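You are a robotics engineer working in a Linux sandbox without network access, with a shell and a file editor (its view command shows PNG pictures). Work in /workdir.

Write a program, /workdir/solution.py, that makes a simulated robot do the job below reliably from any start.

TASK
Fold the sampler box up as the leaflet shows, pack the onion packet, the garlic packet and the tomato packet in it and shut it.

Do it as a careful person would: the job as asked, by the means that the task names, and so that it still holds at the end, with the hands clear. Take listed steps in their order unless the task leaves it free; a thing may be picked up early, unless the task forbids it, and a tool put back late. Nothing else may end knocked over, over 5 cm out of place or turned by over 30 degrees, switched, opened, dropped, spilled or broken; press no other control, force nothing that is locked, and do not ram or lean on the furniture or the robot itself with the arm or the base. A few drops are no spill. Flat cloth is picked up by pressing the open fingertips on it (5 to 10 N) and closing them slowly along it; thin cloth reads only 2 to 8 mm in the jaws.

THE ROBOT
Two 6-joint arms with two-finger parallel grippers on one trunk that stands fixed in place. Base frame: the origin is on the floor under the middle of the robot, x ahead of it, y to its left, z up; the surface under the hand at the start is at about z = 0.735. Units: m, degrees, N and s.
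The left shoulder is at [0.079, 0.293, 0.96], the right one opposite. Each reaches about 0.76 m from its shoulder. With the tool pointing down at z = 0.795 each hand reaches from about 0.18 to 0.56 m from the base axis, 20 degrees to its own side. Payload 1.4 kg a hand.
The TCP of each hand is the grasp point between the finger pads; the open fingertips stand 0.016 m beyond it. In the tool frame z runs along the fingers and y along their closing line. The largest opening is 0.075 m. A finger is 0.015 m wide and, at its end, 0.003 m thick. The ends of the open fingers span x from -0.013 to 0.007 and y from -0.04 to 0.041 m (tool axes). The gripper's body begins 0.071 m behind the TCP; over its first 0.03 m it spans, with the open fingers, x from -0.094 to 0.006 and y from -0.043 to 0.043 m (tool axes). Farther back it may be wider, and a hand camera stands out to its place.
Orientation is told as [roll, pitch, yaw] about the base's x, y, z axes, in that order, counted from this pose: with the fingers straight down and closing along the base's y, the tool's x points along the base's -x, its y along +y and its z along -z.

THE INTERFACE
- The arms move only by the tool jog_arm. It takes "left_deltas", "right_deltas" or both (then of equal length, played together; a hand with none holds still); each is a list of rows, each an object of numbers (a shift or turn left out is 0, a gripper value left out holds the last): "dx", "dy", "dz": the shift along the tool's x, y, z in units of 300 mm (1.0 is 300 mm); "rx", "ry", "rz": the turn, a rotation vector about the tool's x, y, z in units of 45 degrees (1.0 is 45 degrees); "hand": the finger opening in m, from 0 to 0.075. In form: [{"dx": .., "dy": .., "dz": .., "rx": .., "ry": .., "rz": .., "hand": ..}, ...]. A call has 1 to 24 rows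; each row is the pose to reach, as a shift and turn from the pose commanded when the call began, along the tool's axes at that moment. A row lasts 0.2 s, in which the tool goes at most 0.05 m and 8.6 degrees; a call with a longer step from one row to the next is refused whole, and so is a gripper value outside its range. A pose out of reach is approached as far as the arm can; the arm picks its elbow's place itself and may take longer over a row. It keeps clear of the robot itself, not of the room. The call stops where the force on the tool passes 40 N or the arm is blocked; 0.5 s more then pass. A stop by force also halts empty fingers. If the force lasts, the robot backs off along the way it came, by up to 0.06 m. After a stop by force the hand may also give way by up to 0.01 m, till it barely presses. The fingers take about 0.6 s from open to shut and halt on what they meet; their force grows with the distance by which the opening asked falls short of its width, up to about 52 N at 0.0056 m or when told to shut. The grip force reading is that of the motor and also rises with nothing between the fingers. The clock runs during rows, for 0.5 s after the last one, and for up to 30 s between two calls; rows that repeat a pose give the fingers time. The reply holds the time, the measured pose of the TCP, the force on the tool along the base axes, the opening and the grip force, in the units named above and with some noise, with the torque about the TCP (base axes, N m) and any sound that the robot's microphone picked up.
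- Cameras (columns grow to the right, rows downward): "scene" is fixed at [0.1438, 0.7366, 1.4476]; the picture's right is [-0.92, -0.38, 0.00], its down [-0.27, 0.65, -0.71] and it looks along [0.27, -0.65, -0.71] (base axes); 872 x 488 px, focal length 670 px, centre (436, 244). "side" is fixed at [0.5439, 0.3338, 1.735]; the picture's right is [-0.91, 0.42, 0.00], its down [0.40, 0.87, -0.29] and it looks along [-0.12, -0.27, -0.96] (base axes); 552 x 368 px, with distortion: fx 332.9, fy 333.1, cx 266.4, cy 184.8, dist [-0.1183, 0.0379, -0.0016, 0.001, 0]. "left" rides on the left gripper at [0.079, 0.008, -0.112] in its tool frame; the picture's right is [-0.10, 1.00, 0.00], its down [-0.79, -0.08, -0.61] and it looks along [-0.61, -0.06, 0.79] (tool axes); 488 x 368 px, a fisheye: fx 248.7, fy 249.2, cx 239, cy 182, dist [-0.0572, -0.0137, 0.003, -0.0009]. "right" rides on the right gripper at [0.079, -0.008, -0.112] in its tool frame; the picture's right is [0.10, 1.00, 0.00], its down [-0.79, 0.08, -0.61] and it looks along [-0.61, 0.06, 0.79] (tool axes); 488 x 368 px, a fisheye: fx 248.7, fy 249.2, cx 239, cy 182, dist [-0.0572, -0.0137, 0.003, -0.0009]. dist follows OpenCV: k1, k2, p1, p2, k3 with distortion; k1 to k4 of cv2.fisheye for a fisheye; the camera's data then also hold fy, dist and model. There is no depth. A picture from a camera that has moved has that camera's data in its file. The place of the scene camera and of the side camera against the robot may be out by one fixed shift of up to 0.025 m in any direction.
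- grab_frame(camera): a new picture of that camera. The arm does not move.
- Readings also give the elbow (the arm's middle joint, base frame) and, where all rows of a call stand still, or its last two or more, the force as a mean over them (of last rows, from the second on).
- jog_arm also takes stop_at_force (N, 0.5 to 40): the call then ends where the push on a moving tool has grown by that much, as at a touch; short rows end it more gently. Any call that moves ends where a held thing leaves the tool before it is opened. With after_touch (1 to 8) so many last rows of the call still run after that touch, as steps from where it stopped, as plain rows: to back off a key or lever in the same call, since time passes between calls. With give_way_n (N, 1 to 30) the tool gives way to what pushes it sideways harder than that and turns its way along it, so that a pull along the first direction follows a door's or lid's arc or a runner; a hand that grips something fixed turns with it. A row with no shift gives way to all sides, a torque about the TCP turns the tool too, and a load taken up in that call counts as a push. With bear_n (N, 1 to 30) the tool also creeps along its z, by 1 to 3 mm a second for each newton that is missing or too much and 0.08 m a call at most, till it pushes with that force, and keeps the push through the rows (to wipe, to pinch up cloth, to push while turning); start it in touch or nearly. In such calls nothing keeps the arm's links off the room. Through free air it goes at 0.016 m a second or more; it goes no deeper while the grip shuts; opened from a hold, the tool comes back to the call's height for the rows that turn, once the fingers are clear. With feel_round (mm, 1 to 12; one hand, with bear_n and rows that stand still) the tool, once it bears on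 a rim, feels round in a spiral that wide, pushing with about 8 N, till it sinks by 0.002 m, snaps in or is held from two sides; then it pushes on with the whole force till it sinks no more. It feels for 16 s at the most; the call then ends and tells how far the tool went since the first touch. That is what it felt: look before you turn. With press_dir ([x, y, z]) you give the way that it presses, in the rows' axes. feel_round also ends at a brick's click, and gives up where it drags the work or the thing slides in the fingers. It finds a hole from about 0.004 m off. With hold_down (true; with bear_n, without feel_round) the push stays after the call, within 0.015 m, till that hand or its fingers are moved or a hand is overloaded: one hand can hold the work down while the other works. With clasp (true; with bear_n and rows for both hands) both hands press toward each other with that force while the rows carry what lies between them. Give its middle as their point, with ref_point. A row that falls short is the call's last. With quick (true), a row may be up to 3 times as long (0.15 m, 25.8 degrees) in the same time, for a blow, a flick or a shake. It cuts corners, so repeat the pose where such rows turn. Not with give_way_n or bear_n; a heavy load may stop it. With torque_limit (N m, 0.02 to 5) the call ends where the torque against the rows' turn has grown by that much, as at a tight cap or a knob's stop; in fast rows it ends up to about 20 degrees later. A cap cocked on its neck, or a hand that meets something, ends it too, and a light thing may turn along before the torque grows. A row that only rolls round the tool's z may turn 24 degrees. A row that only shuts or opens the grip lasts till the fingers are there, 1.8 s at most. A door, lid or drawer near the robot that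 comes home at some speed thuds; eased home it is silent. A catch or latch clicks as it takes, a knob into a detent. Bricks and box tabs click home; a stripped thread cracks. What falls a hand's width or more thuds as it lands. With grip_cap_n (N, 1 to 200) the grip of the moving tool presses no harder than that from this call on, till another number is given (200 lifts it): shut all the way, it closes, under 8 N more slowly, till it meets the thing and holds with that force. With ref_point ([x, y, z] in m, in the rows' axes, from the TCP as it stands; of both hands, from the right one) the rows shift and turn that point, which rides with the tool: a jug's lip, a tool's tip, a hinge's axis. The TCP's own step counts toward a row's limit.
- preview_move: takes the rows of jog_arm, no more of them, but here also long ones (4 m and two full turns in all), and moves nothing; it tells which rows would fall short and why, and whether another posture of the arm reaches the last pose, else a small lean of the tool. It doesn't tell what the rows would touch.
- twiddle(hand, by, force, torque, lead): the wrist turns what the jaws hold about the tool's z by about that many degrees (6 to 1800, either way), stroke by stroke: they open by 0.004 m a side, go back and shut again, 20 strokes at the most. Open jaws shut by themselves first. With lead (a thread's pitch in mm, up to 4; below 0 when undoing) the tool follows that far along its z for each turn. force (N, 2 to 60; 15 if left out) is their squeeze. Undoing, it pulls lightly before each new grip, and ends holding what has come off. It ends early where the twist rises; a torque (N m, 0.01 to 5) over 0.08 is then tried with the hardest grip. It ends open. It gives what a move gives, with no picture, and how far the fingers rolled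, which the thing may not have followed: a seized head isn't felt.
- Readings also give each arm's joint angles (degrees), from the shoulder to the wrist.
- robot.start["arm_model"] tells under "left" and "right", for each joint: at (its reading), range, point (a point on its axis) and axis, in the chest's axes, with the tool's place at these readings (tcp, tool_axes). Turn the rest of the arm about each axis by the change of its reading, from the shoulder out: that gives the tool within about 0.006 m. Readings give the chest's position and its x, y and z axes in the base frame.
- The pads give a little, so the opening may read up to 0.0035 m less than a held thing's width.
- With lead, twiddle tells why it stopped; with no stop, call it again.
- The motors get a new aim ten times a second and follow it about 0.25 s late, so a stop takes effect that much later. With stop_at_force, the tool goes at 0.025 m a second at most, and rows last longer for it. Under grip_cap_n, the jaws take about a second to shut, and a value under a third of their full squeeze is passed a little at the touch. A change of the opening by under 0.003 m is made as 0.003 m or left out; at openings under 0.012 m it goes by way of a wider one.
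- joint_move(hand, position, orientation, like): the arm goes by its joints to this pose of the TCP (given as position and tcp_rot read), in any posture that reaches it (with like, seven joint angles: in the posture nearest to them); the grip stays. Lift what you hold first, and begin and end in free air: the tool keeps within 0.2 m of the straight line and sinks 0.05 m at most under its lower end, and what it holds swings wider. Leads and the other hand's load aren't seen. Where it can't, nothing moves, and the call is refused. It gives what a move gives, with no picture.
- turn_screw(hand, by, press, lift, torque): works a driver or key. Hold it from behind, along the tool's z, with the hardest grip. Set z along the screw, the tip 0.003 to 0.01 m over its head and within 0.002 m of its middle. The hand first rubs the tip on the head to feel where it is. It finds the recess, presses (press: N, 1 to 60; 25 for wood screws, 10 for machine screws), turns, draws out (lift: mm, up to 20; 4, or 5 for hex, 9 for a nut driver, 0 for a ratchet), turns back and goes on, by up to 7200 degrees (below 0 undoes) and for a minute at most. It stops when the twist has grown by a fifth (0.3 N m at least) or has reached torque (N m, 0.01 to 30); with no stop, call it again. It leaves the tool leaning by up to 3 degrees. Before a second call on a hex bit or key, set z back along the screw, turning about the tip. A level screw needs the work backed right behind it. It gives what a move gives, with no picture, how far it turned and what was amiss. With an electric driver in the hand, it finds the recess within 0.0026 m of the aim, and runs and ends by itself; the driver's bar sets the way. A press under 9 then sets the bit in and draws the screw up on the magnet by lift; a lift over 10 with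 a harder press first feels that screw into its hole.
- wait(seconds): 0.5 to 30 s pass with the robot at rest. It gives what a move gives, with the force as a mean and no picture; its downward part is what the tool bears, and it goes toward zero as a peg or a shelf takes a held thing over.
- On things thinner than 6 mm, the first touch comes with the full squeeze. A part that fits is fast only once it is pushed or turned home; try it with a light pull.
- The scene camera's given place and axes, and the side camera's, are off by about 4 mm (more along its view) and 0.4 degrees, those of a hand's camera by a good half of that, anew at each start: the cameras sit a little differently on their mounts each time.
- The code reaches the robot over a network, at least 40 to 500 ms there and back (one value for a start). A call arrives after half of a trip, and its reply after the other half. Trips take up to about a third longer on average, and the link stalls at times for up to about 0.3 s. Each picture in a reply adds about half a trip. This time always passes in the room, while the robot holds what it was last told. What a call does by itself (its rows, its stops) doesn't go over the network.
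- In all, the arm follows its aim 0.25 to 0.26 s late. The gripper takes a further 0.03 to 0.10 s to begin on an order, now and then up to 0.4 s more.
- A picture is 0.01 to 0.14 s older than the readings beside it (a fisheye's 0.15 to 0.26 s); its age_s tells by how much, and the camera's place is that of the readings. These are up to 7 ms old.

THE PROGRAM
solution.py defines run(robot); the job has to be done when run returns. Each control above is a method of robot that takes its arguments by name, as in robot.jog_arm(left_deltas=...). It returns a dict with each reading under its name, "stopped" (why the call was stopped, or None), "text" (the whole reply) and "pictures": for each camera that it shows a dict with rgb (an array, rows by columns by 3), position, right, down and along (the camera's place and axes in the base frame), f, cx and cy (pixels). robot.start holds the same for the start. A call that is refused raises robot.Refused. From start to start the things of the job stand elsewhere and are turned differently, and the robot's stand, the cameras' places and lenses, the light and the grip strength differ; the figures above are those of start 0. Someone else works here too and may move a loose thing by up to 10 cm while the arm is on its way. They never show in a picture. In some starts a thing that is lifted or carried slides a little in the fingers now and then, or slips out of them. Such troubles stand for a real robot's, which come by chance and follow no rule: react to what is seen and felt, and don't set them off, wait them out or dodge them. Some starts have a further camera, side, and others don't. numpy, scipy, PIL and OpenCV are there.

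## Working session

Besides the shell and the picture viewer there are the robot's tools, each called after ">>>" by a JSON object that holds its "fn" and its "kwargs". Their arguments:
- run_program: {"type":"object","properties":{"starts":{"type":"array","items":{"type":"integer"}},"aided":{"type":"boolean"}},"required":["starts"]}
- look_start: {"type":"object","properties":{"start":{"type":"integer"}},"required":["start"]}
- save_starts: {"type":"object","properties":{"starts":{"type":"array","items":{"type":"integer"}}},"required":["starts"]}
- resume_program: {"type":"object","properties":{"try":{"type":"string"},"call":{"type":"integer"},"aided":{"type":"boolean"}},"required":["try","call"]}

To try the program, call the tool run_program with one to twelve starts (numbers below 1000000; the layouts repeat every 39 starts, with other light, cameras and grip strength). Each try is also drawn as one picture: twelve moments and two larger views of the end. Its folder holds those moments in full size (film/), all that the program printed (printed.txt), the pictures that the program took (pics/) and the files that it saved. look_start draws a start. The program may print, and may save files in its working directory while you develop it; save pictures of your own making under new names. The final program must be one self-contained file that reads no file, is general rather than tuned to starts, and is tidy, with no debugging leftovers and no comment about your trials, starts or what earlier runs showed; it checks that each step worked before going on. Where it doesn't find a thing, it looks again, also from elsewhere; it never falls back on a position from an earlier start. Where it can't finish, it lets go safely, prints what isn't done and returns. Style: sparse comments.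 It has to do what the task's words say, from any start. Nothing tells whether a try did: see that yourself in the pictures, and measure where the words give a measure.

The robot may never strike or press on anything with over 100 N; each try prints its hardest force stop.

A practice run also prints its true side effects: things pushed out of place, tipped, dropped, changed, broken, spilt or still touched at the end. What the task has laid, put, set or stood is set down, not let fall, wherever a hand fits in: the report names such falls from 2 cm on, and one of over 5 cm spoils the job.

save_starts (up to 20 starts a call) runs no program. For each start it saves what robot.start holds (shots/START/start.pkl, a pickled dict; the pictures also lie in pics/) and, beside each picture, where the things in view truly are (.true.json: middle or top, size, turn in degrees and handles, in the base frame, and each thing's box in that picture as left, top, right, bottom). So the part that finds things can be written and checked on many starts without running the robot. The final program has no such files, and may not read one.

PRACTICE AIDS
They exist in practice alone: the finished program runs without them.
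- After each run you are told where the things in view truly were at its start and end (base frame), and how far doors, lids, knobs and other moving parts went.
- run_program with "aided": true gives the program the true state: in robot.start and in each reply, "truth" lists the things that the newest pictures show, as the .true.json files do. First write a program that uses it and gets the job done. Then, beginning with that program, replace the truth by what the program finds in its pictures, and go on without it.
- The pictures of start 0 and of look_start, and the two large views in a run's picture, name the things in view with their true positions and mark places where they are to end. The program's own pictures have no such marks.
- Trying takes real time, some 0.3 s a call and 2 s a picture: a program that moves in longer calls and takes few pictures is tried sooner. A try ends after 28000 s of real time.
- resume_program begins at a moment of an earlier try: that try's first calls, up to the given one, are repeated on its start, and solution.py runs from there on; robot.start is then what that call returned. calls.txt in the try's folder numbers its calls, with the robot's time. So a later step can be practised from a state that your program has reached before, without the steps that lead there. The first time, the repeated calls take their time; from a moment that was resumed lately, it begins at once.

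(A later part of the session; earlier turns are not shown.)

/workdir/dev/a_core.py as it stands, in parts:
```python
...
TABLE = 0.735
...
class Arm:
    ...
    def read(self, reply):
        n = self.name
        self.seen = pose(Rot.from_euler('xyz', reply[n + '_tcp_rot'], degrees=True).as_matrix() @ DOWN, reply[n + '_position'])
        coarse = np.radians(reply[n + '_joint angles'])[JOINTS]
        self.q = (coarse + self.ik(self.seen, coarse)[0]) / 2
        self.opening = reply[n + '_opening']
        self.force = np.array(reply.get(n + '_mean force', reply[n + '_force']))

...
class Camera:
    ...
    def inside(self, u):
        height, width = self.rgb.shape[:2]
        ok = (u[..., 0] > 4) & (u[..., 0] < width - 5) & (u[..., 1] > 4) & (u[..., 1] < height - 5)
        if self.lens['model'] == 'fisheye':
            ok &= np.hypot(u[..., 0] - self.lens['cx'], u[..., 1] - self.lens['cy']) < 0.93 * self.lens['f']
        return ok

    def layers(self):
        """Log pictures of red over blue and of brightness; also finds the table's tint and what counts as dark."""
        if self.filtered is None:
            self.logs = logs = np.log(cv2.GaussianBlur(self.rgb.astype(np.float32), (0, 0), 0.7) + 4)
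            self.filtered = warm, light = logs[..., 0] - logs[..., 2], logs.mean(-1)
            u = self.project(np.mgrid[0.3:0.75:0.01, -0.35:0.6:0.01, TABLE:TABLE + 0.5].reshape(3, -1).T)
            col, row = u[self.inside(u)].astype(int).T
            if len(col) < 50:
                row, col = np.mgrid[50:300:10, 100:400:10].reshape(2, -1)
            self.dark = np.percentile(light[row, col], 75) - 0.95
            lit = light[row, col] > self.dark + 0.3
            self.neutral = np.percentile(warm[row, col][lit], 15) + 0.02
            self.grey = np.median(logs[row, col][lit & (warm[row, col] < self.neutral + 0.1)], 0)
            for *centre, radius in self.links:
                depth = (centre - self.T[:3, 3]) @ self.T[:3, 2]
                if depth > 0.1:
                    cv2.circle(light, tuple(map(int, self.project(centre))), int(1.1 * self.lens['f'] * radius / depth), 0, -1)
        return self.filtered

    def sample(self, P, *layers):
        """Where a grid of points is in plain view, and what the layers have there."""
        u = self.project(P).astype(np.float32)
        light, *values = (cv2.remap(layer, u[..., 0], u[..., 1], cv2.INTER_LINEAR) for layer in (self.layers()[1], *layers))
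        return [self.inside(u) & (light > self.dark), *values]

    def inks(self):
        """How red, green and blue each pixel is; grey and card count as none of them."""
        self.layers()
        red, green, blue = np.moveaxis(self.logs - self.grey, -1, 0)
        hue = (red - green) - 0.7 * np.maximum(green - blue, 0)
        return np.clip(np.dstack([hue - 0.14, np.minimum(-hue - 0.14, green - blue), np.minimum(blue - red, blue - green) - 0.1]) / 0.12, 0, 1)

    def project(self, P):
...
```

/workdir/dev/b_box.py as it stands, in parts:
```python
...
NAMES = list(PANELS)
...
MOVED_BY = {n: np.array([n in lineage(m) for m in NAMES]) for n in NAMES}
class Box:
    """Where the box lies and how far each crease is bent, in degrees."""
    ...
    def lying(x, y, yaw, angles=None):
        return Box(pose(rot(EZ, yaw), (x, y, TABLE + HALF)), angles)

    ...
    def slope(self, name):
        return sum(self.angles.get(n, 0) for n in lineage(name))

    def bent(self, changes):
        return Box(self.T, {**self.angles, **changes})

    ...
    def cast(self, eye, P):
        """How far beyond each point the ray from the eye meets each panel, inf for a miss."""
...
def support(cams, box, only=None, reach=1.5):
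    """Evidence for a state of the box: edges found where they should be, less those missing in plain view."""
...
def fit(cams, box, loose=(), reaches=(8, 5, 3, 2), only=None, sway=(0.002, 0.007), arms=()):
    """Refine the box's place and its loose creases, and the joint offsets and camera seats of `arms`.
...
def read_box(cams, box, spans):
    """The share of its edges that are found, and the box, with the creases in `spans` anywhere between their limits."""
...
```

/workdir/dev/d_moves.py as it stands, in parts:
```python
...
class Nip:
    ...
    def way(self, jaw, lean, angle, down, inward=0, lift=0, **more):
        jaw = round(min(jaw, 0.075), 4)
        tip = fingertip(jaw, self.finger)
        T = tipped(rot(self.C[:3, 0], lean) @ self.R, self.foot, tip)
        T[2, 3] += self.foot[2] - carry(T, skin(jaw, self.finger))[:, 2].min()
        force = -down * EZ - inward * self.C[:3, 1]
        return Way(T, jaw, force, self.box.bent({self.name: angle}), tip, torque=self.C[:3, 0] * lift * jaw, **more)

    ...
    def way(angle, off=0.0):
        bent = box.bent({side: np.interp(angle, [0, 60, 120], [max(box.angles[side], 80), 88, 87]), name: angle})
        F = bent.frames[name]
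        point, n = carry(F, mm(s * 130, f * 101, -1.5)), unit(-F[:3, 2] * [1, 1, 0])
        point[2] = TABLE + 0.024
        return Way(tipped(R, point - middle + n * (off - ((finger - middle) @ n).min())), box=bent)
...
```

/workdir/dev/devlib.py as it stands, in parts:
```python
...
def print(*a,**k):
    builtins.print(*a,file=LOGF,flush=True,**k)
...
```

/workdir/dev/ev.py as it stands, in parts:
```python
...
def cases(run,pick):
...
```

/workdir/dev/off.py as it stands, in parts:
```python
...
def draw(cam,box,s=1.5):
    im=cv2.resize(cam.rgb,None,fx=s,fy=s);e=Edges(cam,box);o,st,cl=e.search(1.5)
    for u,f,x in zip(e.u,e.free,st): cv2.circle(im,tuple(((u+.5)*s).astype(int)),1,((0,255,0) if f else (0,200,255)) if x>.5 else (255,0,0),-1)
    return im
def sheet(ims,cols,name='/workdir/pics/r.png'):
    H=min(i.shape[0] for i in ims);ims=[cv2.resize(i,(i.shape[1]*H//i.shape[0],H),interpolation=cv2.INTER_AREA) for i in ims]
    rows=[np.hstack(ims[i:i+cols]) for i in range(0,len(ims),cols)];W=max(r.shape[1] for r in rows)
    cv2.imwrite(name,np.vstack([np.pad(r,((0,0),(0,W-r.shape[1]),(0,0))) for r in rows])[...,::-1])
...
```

```bash
cd /workdir/dev; cat b_box.py
```

```text
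# ---------------------------------------------------------------- the box

HALF = 0.0015
SIDES = {'left': -1, 'right': 1}
FRONT = ['inner wall', 'wall top', 'front wall']
STANDING = FRONT + ['left front ear', 'right front ear', 'left side', 'right side']


class Panel:
    """A convex piece of the blank. Box axes: x to its right side, y to its lid, origin in the floor's middle."""

    def __init__(self, outline, parent=None, hinge=(0, 0), out=(0, 1)):
        V = np.array(outline, float) / 1000
        if np.sum(V[:, 0] * np.roll(V[:, 1], -1) - V[:, 1] * np.roll(V[:, 0], -1)) < 0:
            V = V[::-1]
        self.V = np.c_[V, np.zeros(len(V))]
        self.normals = np.cross(unit(np.roll(self.V, -1, 0) - self.V), EZ)
        self.bounds = (self.normals * self.V).sum(1)
        self.parent, self.hinge, self.out = parent, mm(*hinge, 0), np.array([*out, 0.0])
        self.axis = np.cross(self.out, EZ)
        self.depth = ((self.V - self.hinge) @ self.out).max()
        points, normals = [], []
        for a, b, n in zip(self.V, np.roll(self.V, -1, 0), self.normals):
            count = int(np.linalg.norm(b - a) / 0.005)
            points += [a + (b - a) * (k + 0.5) / count for k in range(count)]
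            normals += [n] * count
        self.rim, self.rim_normals = np.array(points), np.array(normals)
        grid = np.mgrid[-0.15:0.15:0.012, -0.18:0.29:0.012, 0:1].reshape(3, -1).T
        self.cloud = np.vstack([self.V, self.rim, grid[self.outside(grid) < -0.004]])

    def outside(self, P):
        return (P @ self.normals.T - self.bounds).max(-1)


def both(half):
    return half + [(-x, y) for x, y in half[::-1]]


def blank():
    panels = {
        'floor': Panel(both([(96.5, -69), (96.5, 69)])),
        'front wall': Panel(both([(96.5, -116), (96.5, -69)]), 'floor', (0, -69), (0, -1)),
        'wall top': Panel(both([(94, -123), (94, -116)]), 'front wall', (0, -116), (0, -1)),
        'inner wall': Panel(both([(91, -168), (93.5, -123)]), 'wall top', (0, -123), (0, -1)),
        'back wall': Panel(both([(96.5, 69), (96.5, 116)]), 'floor', (0, 69)),
        'lid': Panel(both([(92.3, 116), (92.3, 244)]), 'back wall', (0, 116)),
        'lid flap': Panel(both([(86.5, 244), (76, 282.5)]), 'lid', (0, 244)),
    }
    for side, s in SIDES.items():
        def add(name, outline, parent, hinge, out):
            panels[side + name] = Panel([(s * x, y) for x, y in outline], parent, (s * hinge[0], hinge[1]), (s * out[0], out[1]))
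        add(' side', [(96.5, -65.7), (143.5, -65.7), (143.5, 65.7), (96.5, 65.7)], 'floor', (96.5, 0), (1, 0))
        add(' front ear', [(99.5, -65.7), (141.5, -65.7), (141.5, -105), (131, -125), (99.5, -125)], side + ' side', (120, -65.7), (0, -1))
        add(' back ear', [(99.5, 65.7), (141.5, 65.7), (141.5, 99), (131, 119), (99.5, 119)], side + ' side', (120, 65.7), (0, 1))
        add(' lid wing', [(92.3, 237), (131, 221), (131, 165), (122, 147), (112, 135), (103, 127), (92.3, 122)], 'lid', (92.3, 190), (1, 0))
    return panels


PANELS = blank()
NAMES = list(PANELS)
RIM = np.vstack([p.rim for p in PANELS.values()])
RIM_NORMALS = np.vstack([p.rim_normals for p in PANELS.values()])
RIM_OWNER = np.concatenate([[i] * len(p.rim) for i, p in enumerate(PANELS.values())])
TABS = (np.abs(np.abs(RIM[:, 0]) - 0.0525) < 0.018) & (RIM[:, 1] < -0.1679)
RIM[TABS, 1] -= 0.003


def lineage(name):
    return [] if name is None else [name] + lineage(PANELS[name].parent)


MOVED_BY = {n: np.array([n in lineage(m) for m in NAMES]) for n in NAMES}


class Box:
    """Where the box lies and how far each crease is bent, in degrees."""

    def __init__(self, T, angles=None):
        self.T, self.angles = T, dict(angles or dict.fromkeys(NAMES[1:], 0.0))
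        self.frames = {'floor': T}
        for name in NAMES[1:]:
            p = PANELS[name]
            self.frames[name] = self.frames[p.parent] @ about(p.hinge, p.axis, self.angles[name])
        self.stack = np.array([self.frames[n] for n in NAMES])

    @staticmethod
    def lying(x, y, yaw, angles=None):
        return Box(pose(rot(EZ, yaw), (x, y, TABLE + HALF)), angles)

    @property
    def place(self):
        return np.array([*self.T[:2, 3], np.degrees(np.arctan2(self.T[1, 0], self.T[0, 0]))])

    @property
    def home(self):
        """The same box at the origin, where strokes are laid out."""
        return Box.lying(0, 0, 0, self.angles)

    def slope(self, name):
        return sum(self.angles.get(n, 0) for n in lineage(name))

    def bent(self, changes):
        return Box(self.T, {**self.angles, **changes})

    def crease(self, name):
        """Axes at a crease, fixed to the parent: x along it, y out over the unbent panel, z up from it."""
        p = PANELS[name]
        return self.frames[p.parent] @ pose(np.column_stack([p.axis, p.out, EZ]), p.hinge)

    def cloud(self, names=NAMES):
        return np.vstack([carry(self.frames[n], PANELS[n].cloud) for n in names])

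    def cast(self, eye, P):
        """How far beyond each point the ray from the eye meets each panel, inf for a miss."""
        rays = P - eye
        length = np.linalg.norm(rays, axis=1)
        hits = np.full((len(NAMES), len(P)), np.inf)
        for i, name in enumerate(NAMES):
            F = self.frames[name]
            o, d = (eye - F[:3, 3]) @ F[:3, :3], rays @ F[:3, :3]
            s = -o[2] / np.where(np.abs(d[:, 2]) < 1e-9, 1e-9, d[:, 2])
            met = (s > 0) & (PANELS[name].outside(o + s[:, None] * d) < 0.0005)
            hits[i, met] = ((s - 1) * length)[met]
        return hits


# ---------------------------------------------------------------- seeing the box

class Edges:
    """The edges of the box that a camera should see, and what its picture has across them."""

    def __init__(self, cam, box, only=None):
        pick = np.ones(len(RIM), bool) if only is None else only[RIM_OWNER]
        owner, eye = RIM_OWNER[pick], cam.T[:3, 3]
        F = box.stack[owner]
        P = np.einsum('nij,nj->ni', F[:, :3, :3], RIM[pick]) + F[:, :3, 3]
        out, face = np.einsum('nij,nj->ni', F[:, :3, :3], RIM_NORMALS[pick]), F[:, :3, 2]
        along = np.cross(face, out)
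        across = unit(np.cross(along, P - eye))
        across *= np.sign((across * out).sum(1))[:, None]
        P = P + face * (HALF * np.sign((across * face).sum(1)))[:, None]
        far = np.linalg.norm(P - eye, axis=1)
        u = cam.project(P)
        t = cam.project(P + along * 1e-3) - u
        n = unit(t[:, ::-1] * [1, -1])
        n *= np.sign(((cam.project(P + across * 1e-3) - u) * n).sum(1))[:, None]
        own = np.arange(len(NAMES))[:, None] == owner
        front = np.where(own, np.inf, box.cast(eye, P)).min(0)
        step = np.maximum(far * 3.5 / cam.lens['f'], 0.004)
        behind = np.where(own, np.inf, box.cast(eye, P + across * step[:, None])).min(0)
        stepped = (behind > 0.012) & (P[:, 2] > TABLE + 0.01)
        keep = (front > -0.004) & (np.isinf(behind) | stepped) & cam.inside(u)
        keep &= np.linalg.norm(t, axis=1) > 0.2 * cam.lens['f'] * 1e-3 / far
        self.cam, self.P, self.u, self.n = cam, P[keep], u[keep], n[keep]
        self.owner, self.free = owner[keep], np.isinf(behind)[keep]

    def search(self, reach):
        """For each edge point the offset in pixels of the best edge within reach, its strength, and if it is in view."""
        s = np.arange(-reach - 1.5, reach + 1.6, 0.5)
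        at = self.u[:, None] + s[None, :, None] * self.n[:, None]
        warm, light = (map_coordinates(layer, [at[..., 1], at[..., 0]], order=1) for layer in self.cam.layers())
        clear = np.minimum(light[:, :-6], light[:, 6:]) > self.cam.dark
        colour = (warm[:, 1:-5] - warm[:, 5:-1]) / 0.2
        shade = np.abs(light[:, 2:-4] - light[:, 4:-2]) / 0.1 * (np.minimum(warm[:, :-6], warm[:, 6:]) > self.cam.neutral + 0.25)
        response = np.where(self.free[:, None], colour, shade) * clear
        best = (response * (1 - 0.3 * (s[3:-3] / (reach + 1)) ** 2)).argmax(1)
        rows, k = np.arange(len(best)), np.clip(best, 1, response.shape[1] - 2)
        a, b, c = response[rows, k - 1], response[rows, k], response[rows, k + 1]
        fine = np.clip(0.5 * (a - c) / np.minimum(a - 2 * b + c, -1e-6), -1, 1)
        return s[3:-3][k] + 0.5 * fine, response[rows, best], clear[:, clear.shape[1] // 2]

    def rates(self):
        """Pixels across each edge per metre of motion of its point."""
        return np.stack([((self.cam.project(self.P + e * 1e-4) - self.u) * self.n).sum(1) / 1e-4 for e in np.eye(3)], 1)


def support(cams, box, only=None, reach=1.5):
    """Evidence for a state of the box: edges found where they should be, less those missing in plain view."""
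    found = seen = 0
    for cam in cams:
        edges = Edges(cam, box, only)
        if len(edges.u):
            _, strength, clear = edges.search(reach)
            weight = np.where(edges.free, 1, 0.6) * clear
            found, seen = found + (weight * np.clip(strength, 0, 1)).sum(), seen + weight.sum()
    return found, seen


def fit(cams, box, loose=(), reaches=(8, 5, 3, 2), only=None, sway=(0.002, 0.007), arms=()):
    """Refine the box's place and its loose creases, and the joint offsets and camera seats of `arms`.
    Each camera may also be out by about `sway` (m, rad), and is put right."""
    n = 3 + len(loose)
    spread = [0.02, 0.02, 0.12] + [0.2] * len(loose)
    for cam in cams:
        spread += np.repeat((0.015, 0.007) if cam.arm is None and arms else sway, 3).tolist()
    spread += ([0.03] * 6 + [0.002] * 3 + [0.004] * 3) * len(arms)
    prior, total = 1 / np.array(spread) ** 2, np.zeros(len(spread))
    twists, first = np.zeros((len(cams), 6, len(prior))), n + 6 * len(cams)
    for i, cam in enumerate(cams):
        twists[i, :, n + 6 * i:n + 6 * i + 6] = np.eye(6)
        if cam.arm in arms:
            (T, J), k = cam.arm.fk(cam.q + cam.arm.offset, True), first + 12 * arms.index(cam.arm)
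            R = T[:3, :3]
            twists[i, :, k:k + 12] = np.c_[J, np.block([[R, R @ skew(cam.mount[:3, 3])], [0 * R, R]])]
    for reach in reaches:
        rows, offsets, weights = [], [], []
        for cam, twist in zip(cams, twists):
            edges = Edges(cam, box, only)
            if not len(edges.u):
                continue
            offset, strength, _ = edges.search(reach)
            g = edges.rates()
            A = -np.c_[g, np.cross(edges.P - cam.pivot(), g)] @ twist
            A[:, :2], A[:, 2] = g[:, :2], (g * np.cross(EZ, edges.P - box.T[:3, 3])).sum(1)
            for k, name in enumerate(loose):
                C = box.crease(name)
                A[:, 3 + k] = (g * np.cross(C[:3, 0], edges.P - C[:3, 3])).sum(1) * MOVED_BY[name][edges.owner]
            rows.append(A)
            offsets.append(offset)
            weights.append((strength > 0.5) * np.where(edges.free, 1, 0.25))
        if not rows:
            break
        A, y, w0 = np.vstack(rows), np.concatenate(offsets), np.concatenate(weights)
        w = w0
        for scale in np.geomspace(reach, max(0.7, reach / 5), 6):
            x = np.linalg.solve(A.T @ (A * w[:, None]) + np.diag(prior), A.T @ (w * y) - prior * total)
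            w = w0 / (1 + ((y - A @ x) / scale) ** 2) ** 2
        total += x
        angles = {**box.angles, **{name: box.angles[name] + np.degrees(x[3 + k]) for k, name in enumerate(loose)}}
        box = Box.lying(*(box.place + [x[0], x[1], np.degrees(x[2])]), angles)
        for cam, twist in zip(cams, twists):
            d, p = twist @ x, cam.pivot()
            cam.T = pose(expm(d[3:]), p + d[:3] - expm(d[3:]) @ p) @ cam.T
    for i, arm in enumerate(arms):
        d = total[first + 12 * i:first + 12 * i + 12]
        p = next(cam.mount[:3, 3] for cam in cams if cam.arm is arm)
        arm.offset, arm.seat = arm.offset + d[:6], pose(expm(d[9:]), p + d[6:9] - expm(d[9:]) @ p) @ arm.seat
    return box


def evidence(cams, box, name, reach):
    found, seen = support(cams, box, MOVED_BY[name], reach)
    return found - 0.45 * seen


def trials(name, spans):
    """Angles to try for a crease. A wall and what hangs on it are tried together, the two creases of its top as one."""
    child = {'back wall': 'lid', 'front wall': 'wall top'}.get(name)
    if child not in spans:
        return [{name: angle} for angle in np.arange(*spans[name], 2.5)]
    pairs = [(a, slope - a) for a in np.arange(*spans[name], 6) for slope in np.arange(-12, 270, 3 if child == 'lid' else 6)]
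    return [{name: a, **({child: b} if child == 'lid' else rolled(b))} for a, b in pairs if spans[child][0] <= b <= spans[child][1]]


def rolled(bend):
    top = min(bend, max(50, bend / 2))
    return {'wall top': top, 'inner wall': bend - top}


def best_fit(cams, boxes, *how):
    """Of several guesses at the box, the one that fits best, and the cameras as they were put right for it."""
    fits = []
    for box in boxes:
        views = [copy.copy(cam) for cam in cams]
        fits.append((fit(views, box, *how), views))
    return max(fits, key=lambda f: evidence(f[1], f[0], 'floor', 1.5))


def agreement(cams, box):
    found, seen = support(cams, box)
    return found / (seen + 20)


def read_box(cams, box, spans):
    """The share of its edges that are found, and the box, with the creases in `spans` anywhere between their limits."""
    still = np.array([not set(lineage(name)) & set(spans) for name in NAMES])
    (box, cams), done = best_fit(cams, [box], (), (24, 16, 10, 6, 4, 3, 2), still), set()
    for name in spans:
        if name not in done:
            tried = sorted(trials(name, spans), key=lambda angles: -evidence(cams, box.bent(angles), name, 3))
            loose = list(tried[0])[:2]
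            box, cams = best_fit(cams, [box.bent(angles) for angles in tried[:4 * len(loose)]], loose, (6, 4, 3, 2))
            done |= set(tried[0])
    return agreement(cams, box), box


class Plan:
    """The table top as seen from above, 4 mm to the cell."""
    CELL, X0, Y0 = 0.004, -0.05, -0.75
    X, Y = np.meshgrid(X0 + CELL * np.arange(260), Y0 + CELL * np.arange(400), indexing='ij')
    POINTS = np.stack([X, Y, 0 * X + TABLE], -1)

    @classmethod
    def cells(cls, P):
        return (np.asarray(P)[..., :2] - [cls.X0, cls.Y0]) / cls.CELL


def locate(cams, box, yaws, radius):
    """Coarse search for the card's outline within a radius of where the box is thought to be."""
    maps = []
    for cam in cams:
        valid, warm = cam.sample(Plan.POINTS, cam.layers()[0])
        maps.append(np.pad(np.clip((warm - cam.neutral - 0.33) / 0.12, -1, 1) * valid, 90).astype(np.float32))
    near = np.hypot(Plan.X - box.T[0, 3], Plan.Y - box.T[1, 3]) < radius
    best = (-np.inf, box)
    for yaw in yaws:
        tried, score = Box.lying(*box.place[:2], yaw, box.angles), 0
        for cam, brown in zip(cams, maps):
            eye, shape = cam.T[:3, 3], np.zeros((181, 181), np.uint8)
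            for name in NAMES:
                V = carry(tried.frames[name], PANELS[name].V)
                V = eye + (V - eye) * ((eye[2] - TABLE) / np.maximum(eye[2] - V[:, 2], 0.03))[:, None]
                cv2.fillConvexPoly(shape, np.int32(((V - tried.T[:3, 3])[:, 1::-1] / Plan.CELL + 90) * 16), 1, shift=4)
            ring = cv2.dilate(shape, np.ones((11, 11), np.uint8)) - shape
            score = score + cv2.matchTemplate(brown, shape.astype(np.float32) - 1.5 * ring.astype(np.float32), cv2.TM_CCORR) / shape.sum()
        i = np.unravel_index(np.where(near, score, -9).argmax(), near.shape)
        if score[i] > best[0]:
            best = (score[i], Box.lying(Plan.X[i], Plan.Y[i], yaw, box.angles))
    return best[1]
```

```bash
cd /workdir/dev; cat > ev3.py <<'E'
from ev import *
for m,cams,box,tb in list(cases(sys.argv[1],lambda m:m['t']>float(sys.argv[2])))[:1]:
    b=fit(cams,box.bent(tb.angles),reaches=(24,16,10,6,4,3))
    n=sys.argv[3];print(m['t'],m['spans'],tb.angles[n],m['got'][n])
    print([(a,[round(x) for x in support(cams,b.bent({n:a}),MOVED_BY[n],2)]) for a in range(-4,100,4)])
    sheet([draw(c,b) for c in cams],3)
E
python3 ev3.py 074_start0 264 'right front ear'
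```

```text
294.9 {'right side': (65, 95), 'right front ear': (-5, 112)} 68.2 0.5121792983786312
[(-4, [39, 90]), (0, [51, 85]), (4, [50, 84]), (8, [30, 68]), (12, [17, 51]), (16, [14, 45]), (20, [11, 39]), (24, [14, 41]), (28, [14, 40]), (32, [13, 37]), (36, [16, 41]), (40, [15, 41]), (44, [15, 40]), (48, [16, 41]), (52, [17, 39]), (56, [18, 39]), (60, [19, 34]), (64, [18, 24]), (68, [9, 11]), (72, [15, 22]), (76, [14, 27]), (80, [14, 29]), (84, [10, 25]), (88, [9, 26]), (92, [9, 28]), (96, [9, 28])]
```

View /workdir/pics/r.png

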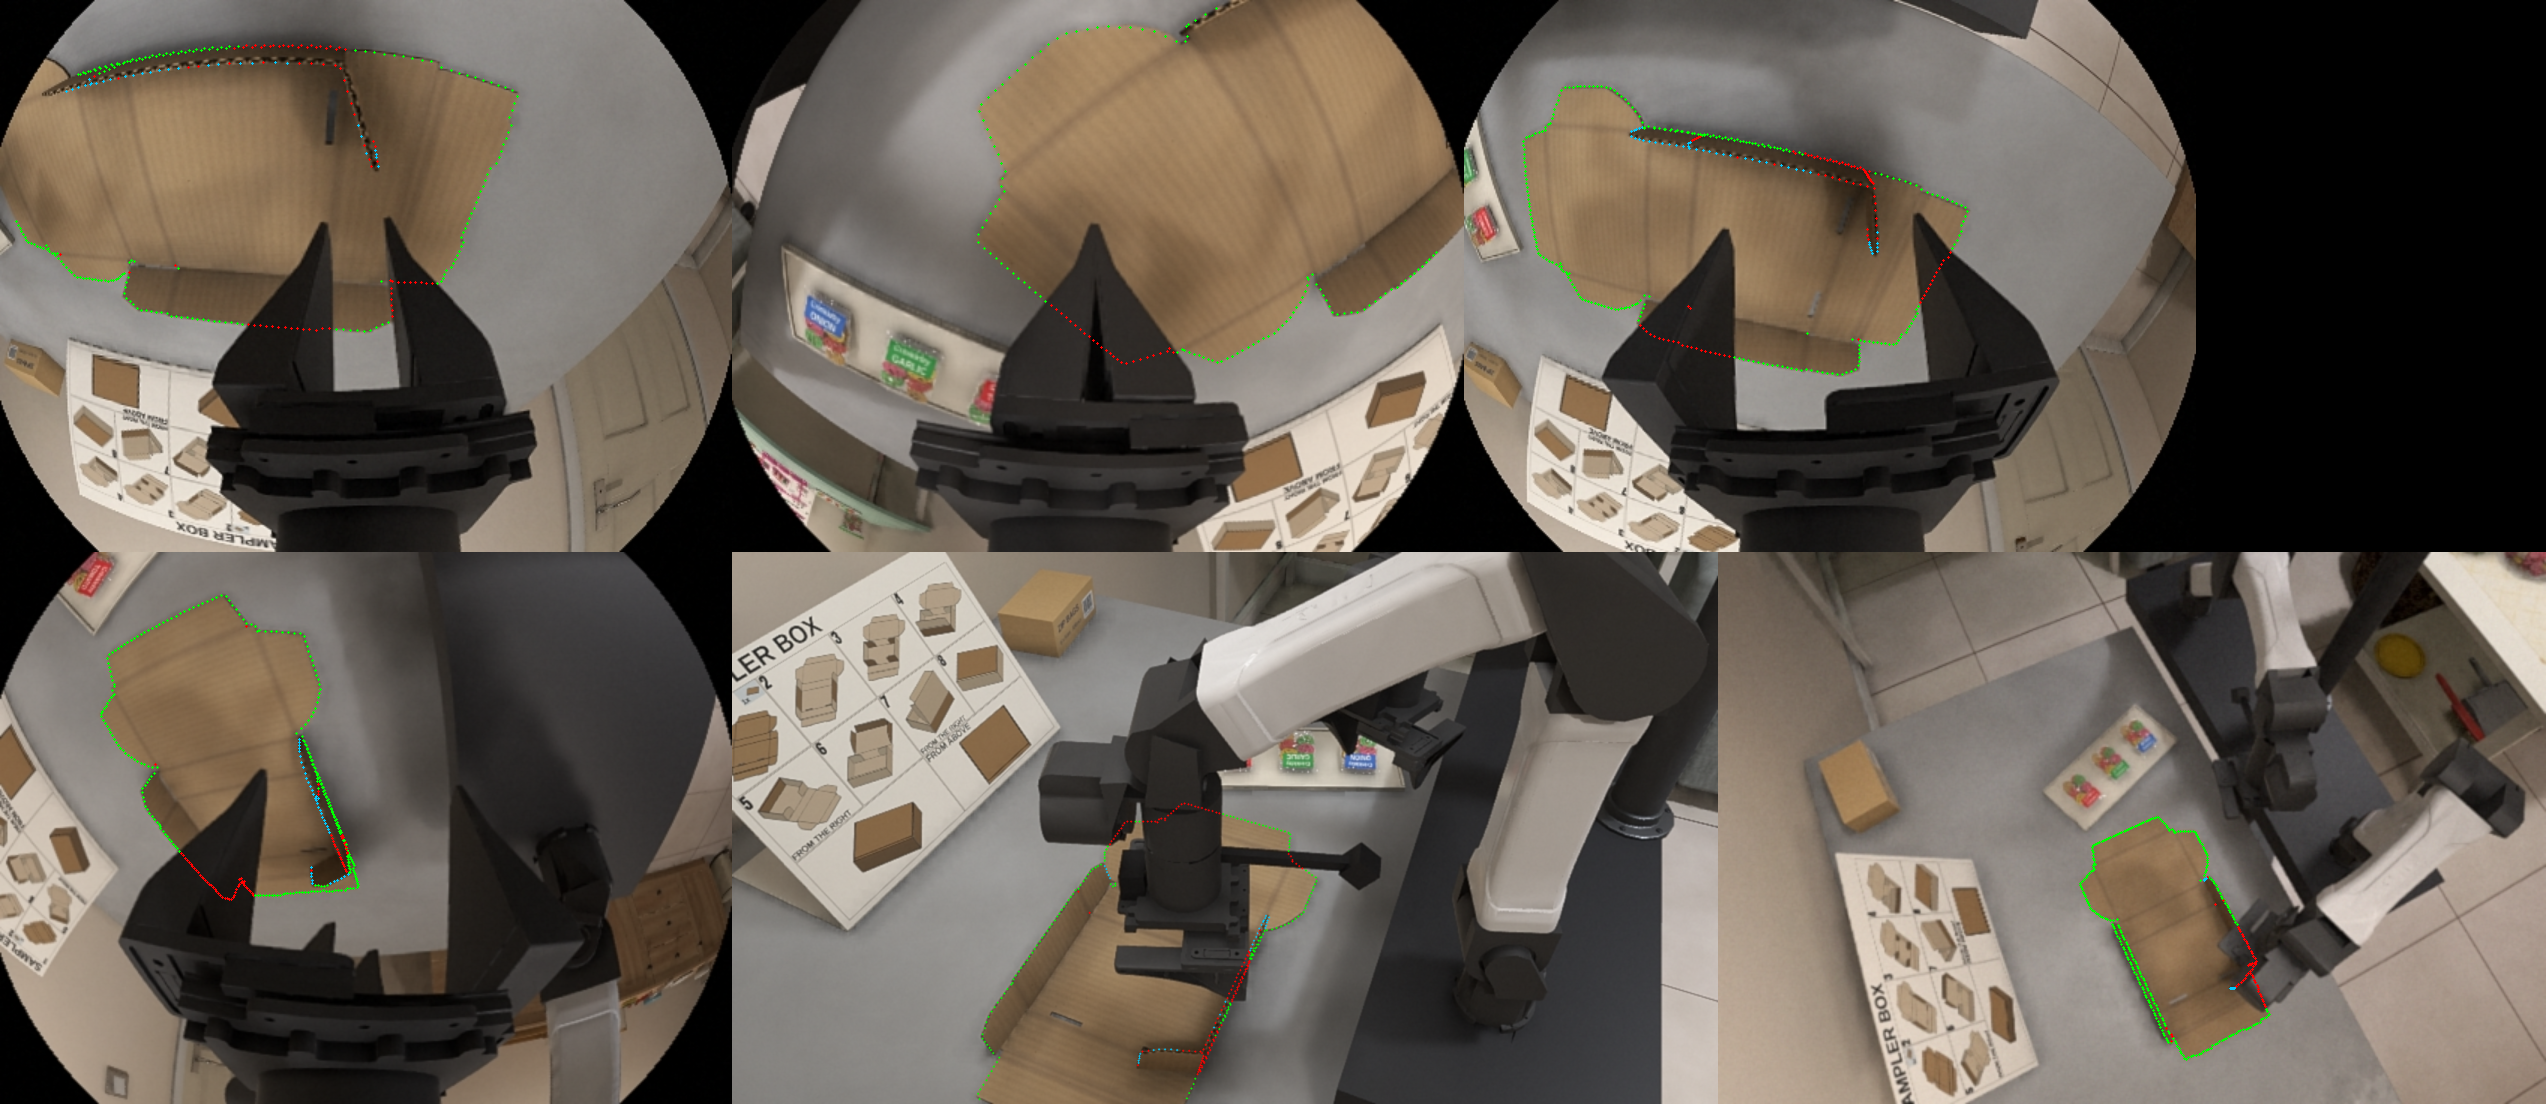

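```bash
cd /workdir/dev; cat > t20.py <<'E'
from ev import *
ims=[]
for run,t in (('074_start0',264),('074_start14',400),('074_start26',500),('074_start4',1100),('074_start2',600),('074_start28',500)):
  for m,cams,box,tb in cases(run,lambda m:m['t']>t):
    for c in cams[2:3]+cams[4:5]:
        warm,light=c.layers();im=c.rgb.copy();w=cv2.GaussianBlur(warm,(0,0),1)
        d=light<=c.dark
        im[d]=(0,0,255);im[d&(w>c.neutral+.15)]=(255,255,0);im[d&(w>c.neutral+.25)]=(255,0,0)
        ims.append(im)
    break
sheet(ims,4)
E
python3 t20.py
```

```text
(no output)
```

View /workdir/pics/r.png

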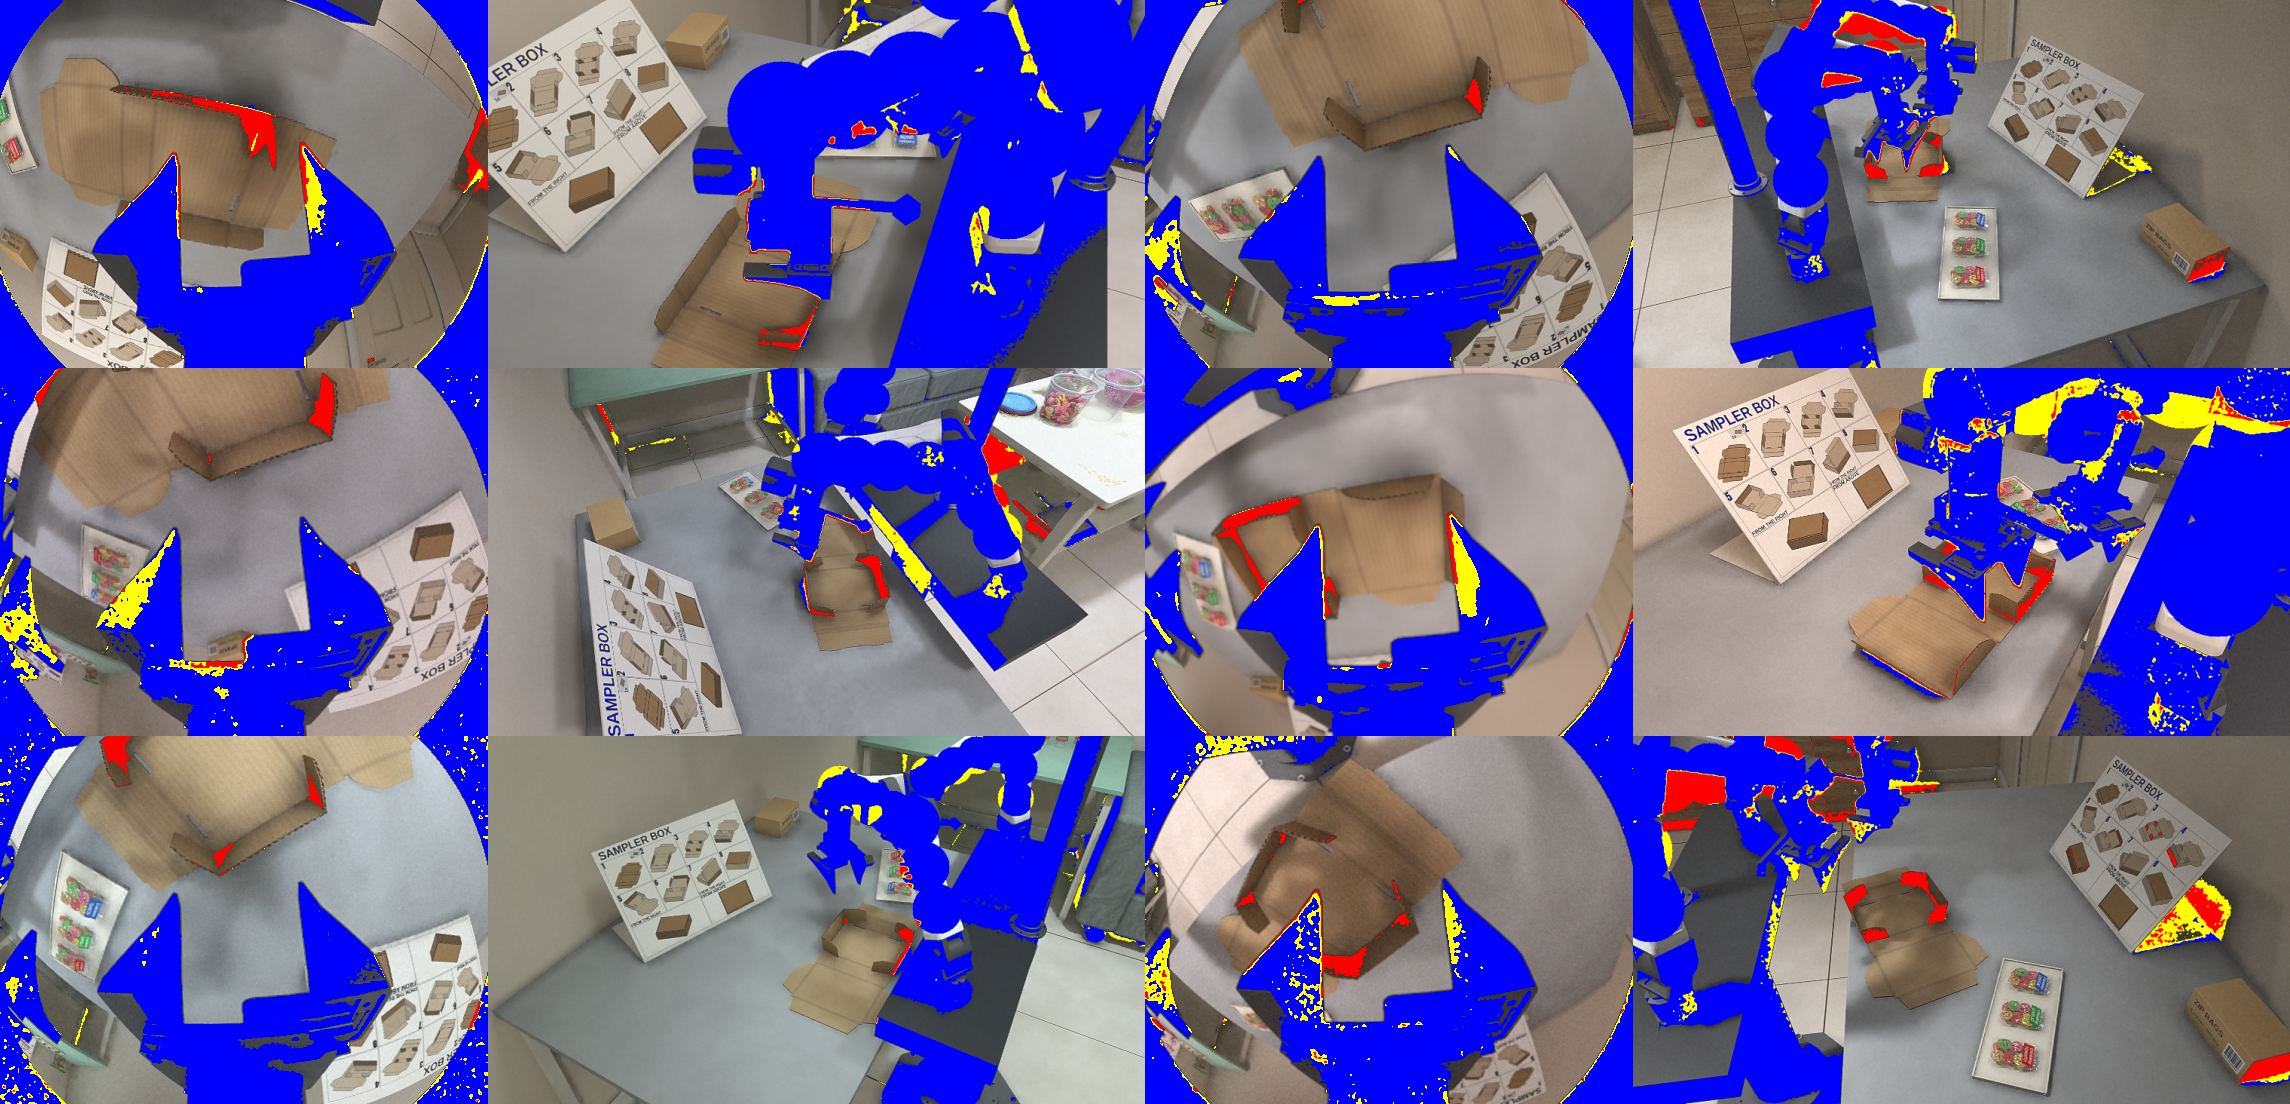

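```bash
cd /workdir/dev; python3 - <<'E'
import re
s=open('a_core.py').read()
old=s[s.index("    def layers(self):"):s.index("    def inks(self):")]
new='''    def layers(self):
        """Log pictures of red over blue and of brightness, and where the robot is not in the way. Also finds the table's tint."""
        if self.filtered is None:
            self.logs = logs = np.log(cv2.GaussianBlur(self.rgb.astype(np.float32), (0, 0), 0.7) + 4)
            warm, light = logs[..., 0] - logs[..., 2], logs.mean(-1)
            u = self.project(np.mgrid[0.3:0.75:0.01, -0.35:0.6:0.01, TABLE:TABLE + 0.5].reshape(3, -1).T)
            col, row = u[self.inside(u)].astype(int).T
            if len(col) < 50:
                row, col = np.mgrid[50:300:10, 100:400:10].reshape(2, -1)
            level = np.percentile(light[row, col], 75)
            lit, dark = light[row, col] > level - 0.65, light < level - 0.95
            self.neutral = np.percentile(warm[row, col][lit], 15) + 0.02
            self.grey = np.median(logs[row, col][lit & (warm[row, col] < self.neutral + 0.1)], 0)
            black = np.uint8(dark & (cv2.GaussianBlur(warm, (0, 0), 1) < self.neutral + 0.25))
            plain = 1 - np.float32(cv2.dilate(cv2.erode(black, None), None, iterations=4) * dark)
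            for *centre, radius in self.links:
                depth = (centre - self.T[:3, 3]) @ self.T[:3, 2]
                if depth > 0.1:
                    cv2.circle(plain, tuple(map(int, self.project(centre))), int(1.1 * self.lens['f'] * radius / depth), 0, -1)
            self.filtered = warm, light, plain
        return self.filtered

    def sample(self, P, layer):
        """Where a grid of points is in plain view, and what a layer has there."""
        u = self.project(P).astype(np.float32)
        plain, values = (cv2.remap(picture, u[..., 0], u[..., 1], cv2.INTER_LINEAR) for picture in (self.layers()[2], layer))
        return self.inside(u) & (plain > 0.5), values

'''
open('a_core.py','w').write(s.replace(old,new))
s=open('b_box.py').read()
s=s.replace("warm, light = (map_coordinates","warm, light, plain = (map_coordinates").replace("np.minimum(light[:, :-6], light[:, 6:]) > self.cam.dark","np.minimum(plain[:, :-6], plain[:, 6:]) > 0.5")
old=s[s.index("        own = np.arange(len(NAMES))"):s.index("        keep &= np.linalg.norm(t")]
new='''        step = across * np.maximum(far * 3.5 / cam.lens['f'], 0.004)[:, None]
        hits = box.cast(eye, np.vstack([P, P + step, P - step])).reshape(len(NAMES), 3, -1)
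        front, behind, beneath = np.where(np.arange(len(NAMES))[:, None, None] == owner, np.inf, hits).min(0)
        stepped = np.isfinite(behind) & (behind > 0.012) & (P[:, 2] > TABLE + 0.01)
        borrowed = np.isfinite(beneath) & (beneath > BORROW[0])
        keep = (front > -0.004) & ((np.isinf(behind) & ~borrowed) | stepped) & cam.inside(u)
'''
s=s.replace(old,new).replace("HALF = 0.0015\n","HALF = 0.0015\nBORROW = [0.012]\n")
open('b_box.py','w').write(s)
E
grep -n "\.dark\|\.sample(" *.py | cut -c1-160
cat > ev4.py <<'E'
from ev import *
def run(runs,pick,out):
    res=[]
    for r in runs:
        for m,cams,box,tb in cases(r,pick):
            if not m['spans'] or tb is None: continue
            t0=time.process_time();share,b=read_box(cams,box,m['spans'])
            ks=[k for k in m['spans'] if 'sampler box '+k in m['truth']]
            f=lambda B,k:B.slope('inner wall')-B.angles['front wall'] if k=='wall top' else B.angles[k]
            old=Box.lying(0,0,0,m['got'])
            res.append((r,m['t'],share,time.process_time()-t0,{k:(f(old,k),f(b,k),f(tb,k)) for k in ks}))
    pickle.dump(res,open(out,'wb'))
if __name__=='__main__':
    out,setup,pick=sys.argv[1:4];exec(setup)
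    run(sys.argv[4:],eval('lambda m:'+pick),out)
E
cat > ev5.py <<'E'
import pickle,sys,numpy as np
S={'left side':'LS','right side':'RS','left back ear':'LB','right back ear':'RB','left front ear':'LF','right front ear':'RF','front wall':'F','wall top':'T','inner wall':'I','back wall':'B','lid':'L','left lid wing':'LW','right lid wing':'RW','lid flap':'P'}
res=sum((pickle.load(open(f,'rb')) for f in sys.argv[1:]),[]);E={}
for r,t,sh,cpu,d in res:
    for k,(o,n,tr) in d.items(): E.setdefault(k.split(' ',1)[1] if k.split()[0] in('left','right') else k,[]).append((o-tr,n-tr))
    bad=['%s %.0f>%.0f/%.0f'%(S[k],*v) for k,v in d.items() if abs(v[1]-v[2])>7]
    if bad: print(r,t,'%.2f'%sh,*bad)
for k,v in E.items():
    v=np.abs(v);print(k,len(v),'median',np.median(v,0).round(1),'>4',(v>4).sum(0),'>8',(v>8).sum(0))
print('share',np.percentile([r[2] for r in res],[0,5,25,50]).round(2),'cpu',np.percentile([r[3] for r in res],[50,90,100]).round(1))
E
ls ../runs | grep -E "^0(6[4-9]|7)" | tr '\n' ' '
export OMP_NUM_THREADS=1 OPENBLAS_NUM_THREADS=1
(timeout 560 python3 ev4.py /tmp/a1.pkl '' "m['t']<400 or m['t']>830" 074_start0 074_start4 074_start14 &  timeout 560 python3 ev4.py /tmp/a2.pkl '' True 074_start26 074_start28 ; wait); python3 ev5.py /tmp/a1.pkl /tmp/a2.pkl
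```

```text
b_box.py:305:        valid, warm = cam.sample(Plan.POINTS, cam.layers()[0])
c_table.py:25:    views = [cam.sample(grid, cam.inks()) for cam in cams]
c_table.py:51:        valid, light = cam.sample(Plan.POINTS, cam.layers()[1])
t12.py:8:        ok=cam.inside(u)&(light>cam.dark)
t13.py:11:        s=c[row,col][(light[row,col]>cam.dark+.3)&(cam.layers()[0][row,col]<cam.neutral+.1)];c-=np.median(s,0)
t14.py:8:        ok,m,rgb=cam.sample(P,cam.inks(),cam.rgb);acc.setdefault(n,[]).append(m)
t15.py:12:    C=[np.where(v[...,None],c,np.nan) for v,c in (cam.sample(Plan.POINTS,cam.rgb) for cam in use)]
t20.py:7:        d=light<=c.dark
064_start0 064_start14 064_start2 064_start26 064_start28 064_start4 065_start26 066_start26 067_start2 068_start26 069_start0 070_start0 071_start0 072_start0 073_start0 074_start0 074_start14 074_start2 074_start26 074_start28 074_start4 074_start4 1564.7 0.94 L 89>87/95 P 74>63/84
074_start14 1232.2 0.97 P 68>72/84
074_start26 858.1 0.85 T 137>188/179
074_start26 1760.9 0.96 P 67>66/84
074_start28 439.3 0.92 RS 80>86/77
074_start28 737.8 0.88 T 80>157/179
074_start28 772.1 0.89 T 155>89/179
side 61 median [0.7 0.9] >4 [0 2] >8 [0 1]
front ear 8 median [1.3 0.3] >4 [3 0] >8 [3 0]
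back ear 15 median [0.3 0.6] >4 [0 1] >8 [0 0]
lid flap 10 median [1.1 0.8] >4 [4 4] >8 [3 3]
lid wing 22 median [0.8 0.7] >4 [0 2] >8 [0 0]
back wall 12 median [0.7 1. ] >4 [1 1] >8 [0 0]
lid 12 median [1.2 0.9] >4 [2 2] >8 [0 1]
wall top 16 median [2.1 1.9] >4 [4 3] >8 [4 3]
front wall 6 median [2.4 0.8] >4 [2 1] >8 [0 0]
share [0.85 0.88 0.91 0.93] cpu [1.2 3.7 8.3]
```

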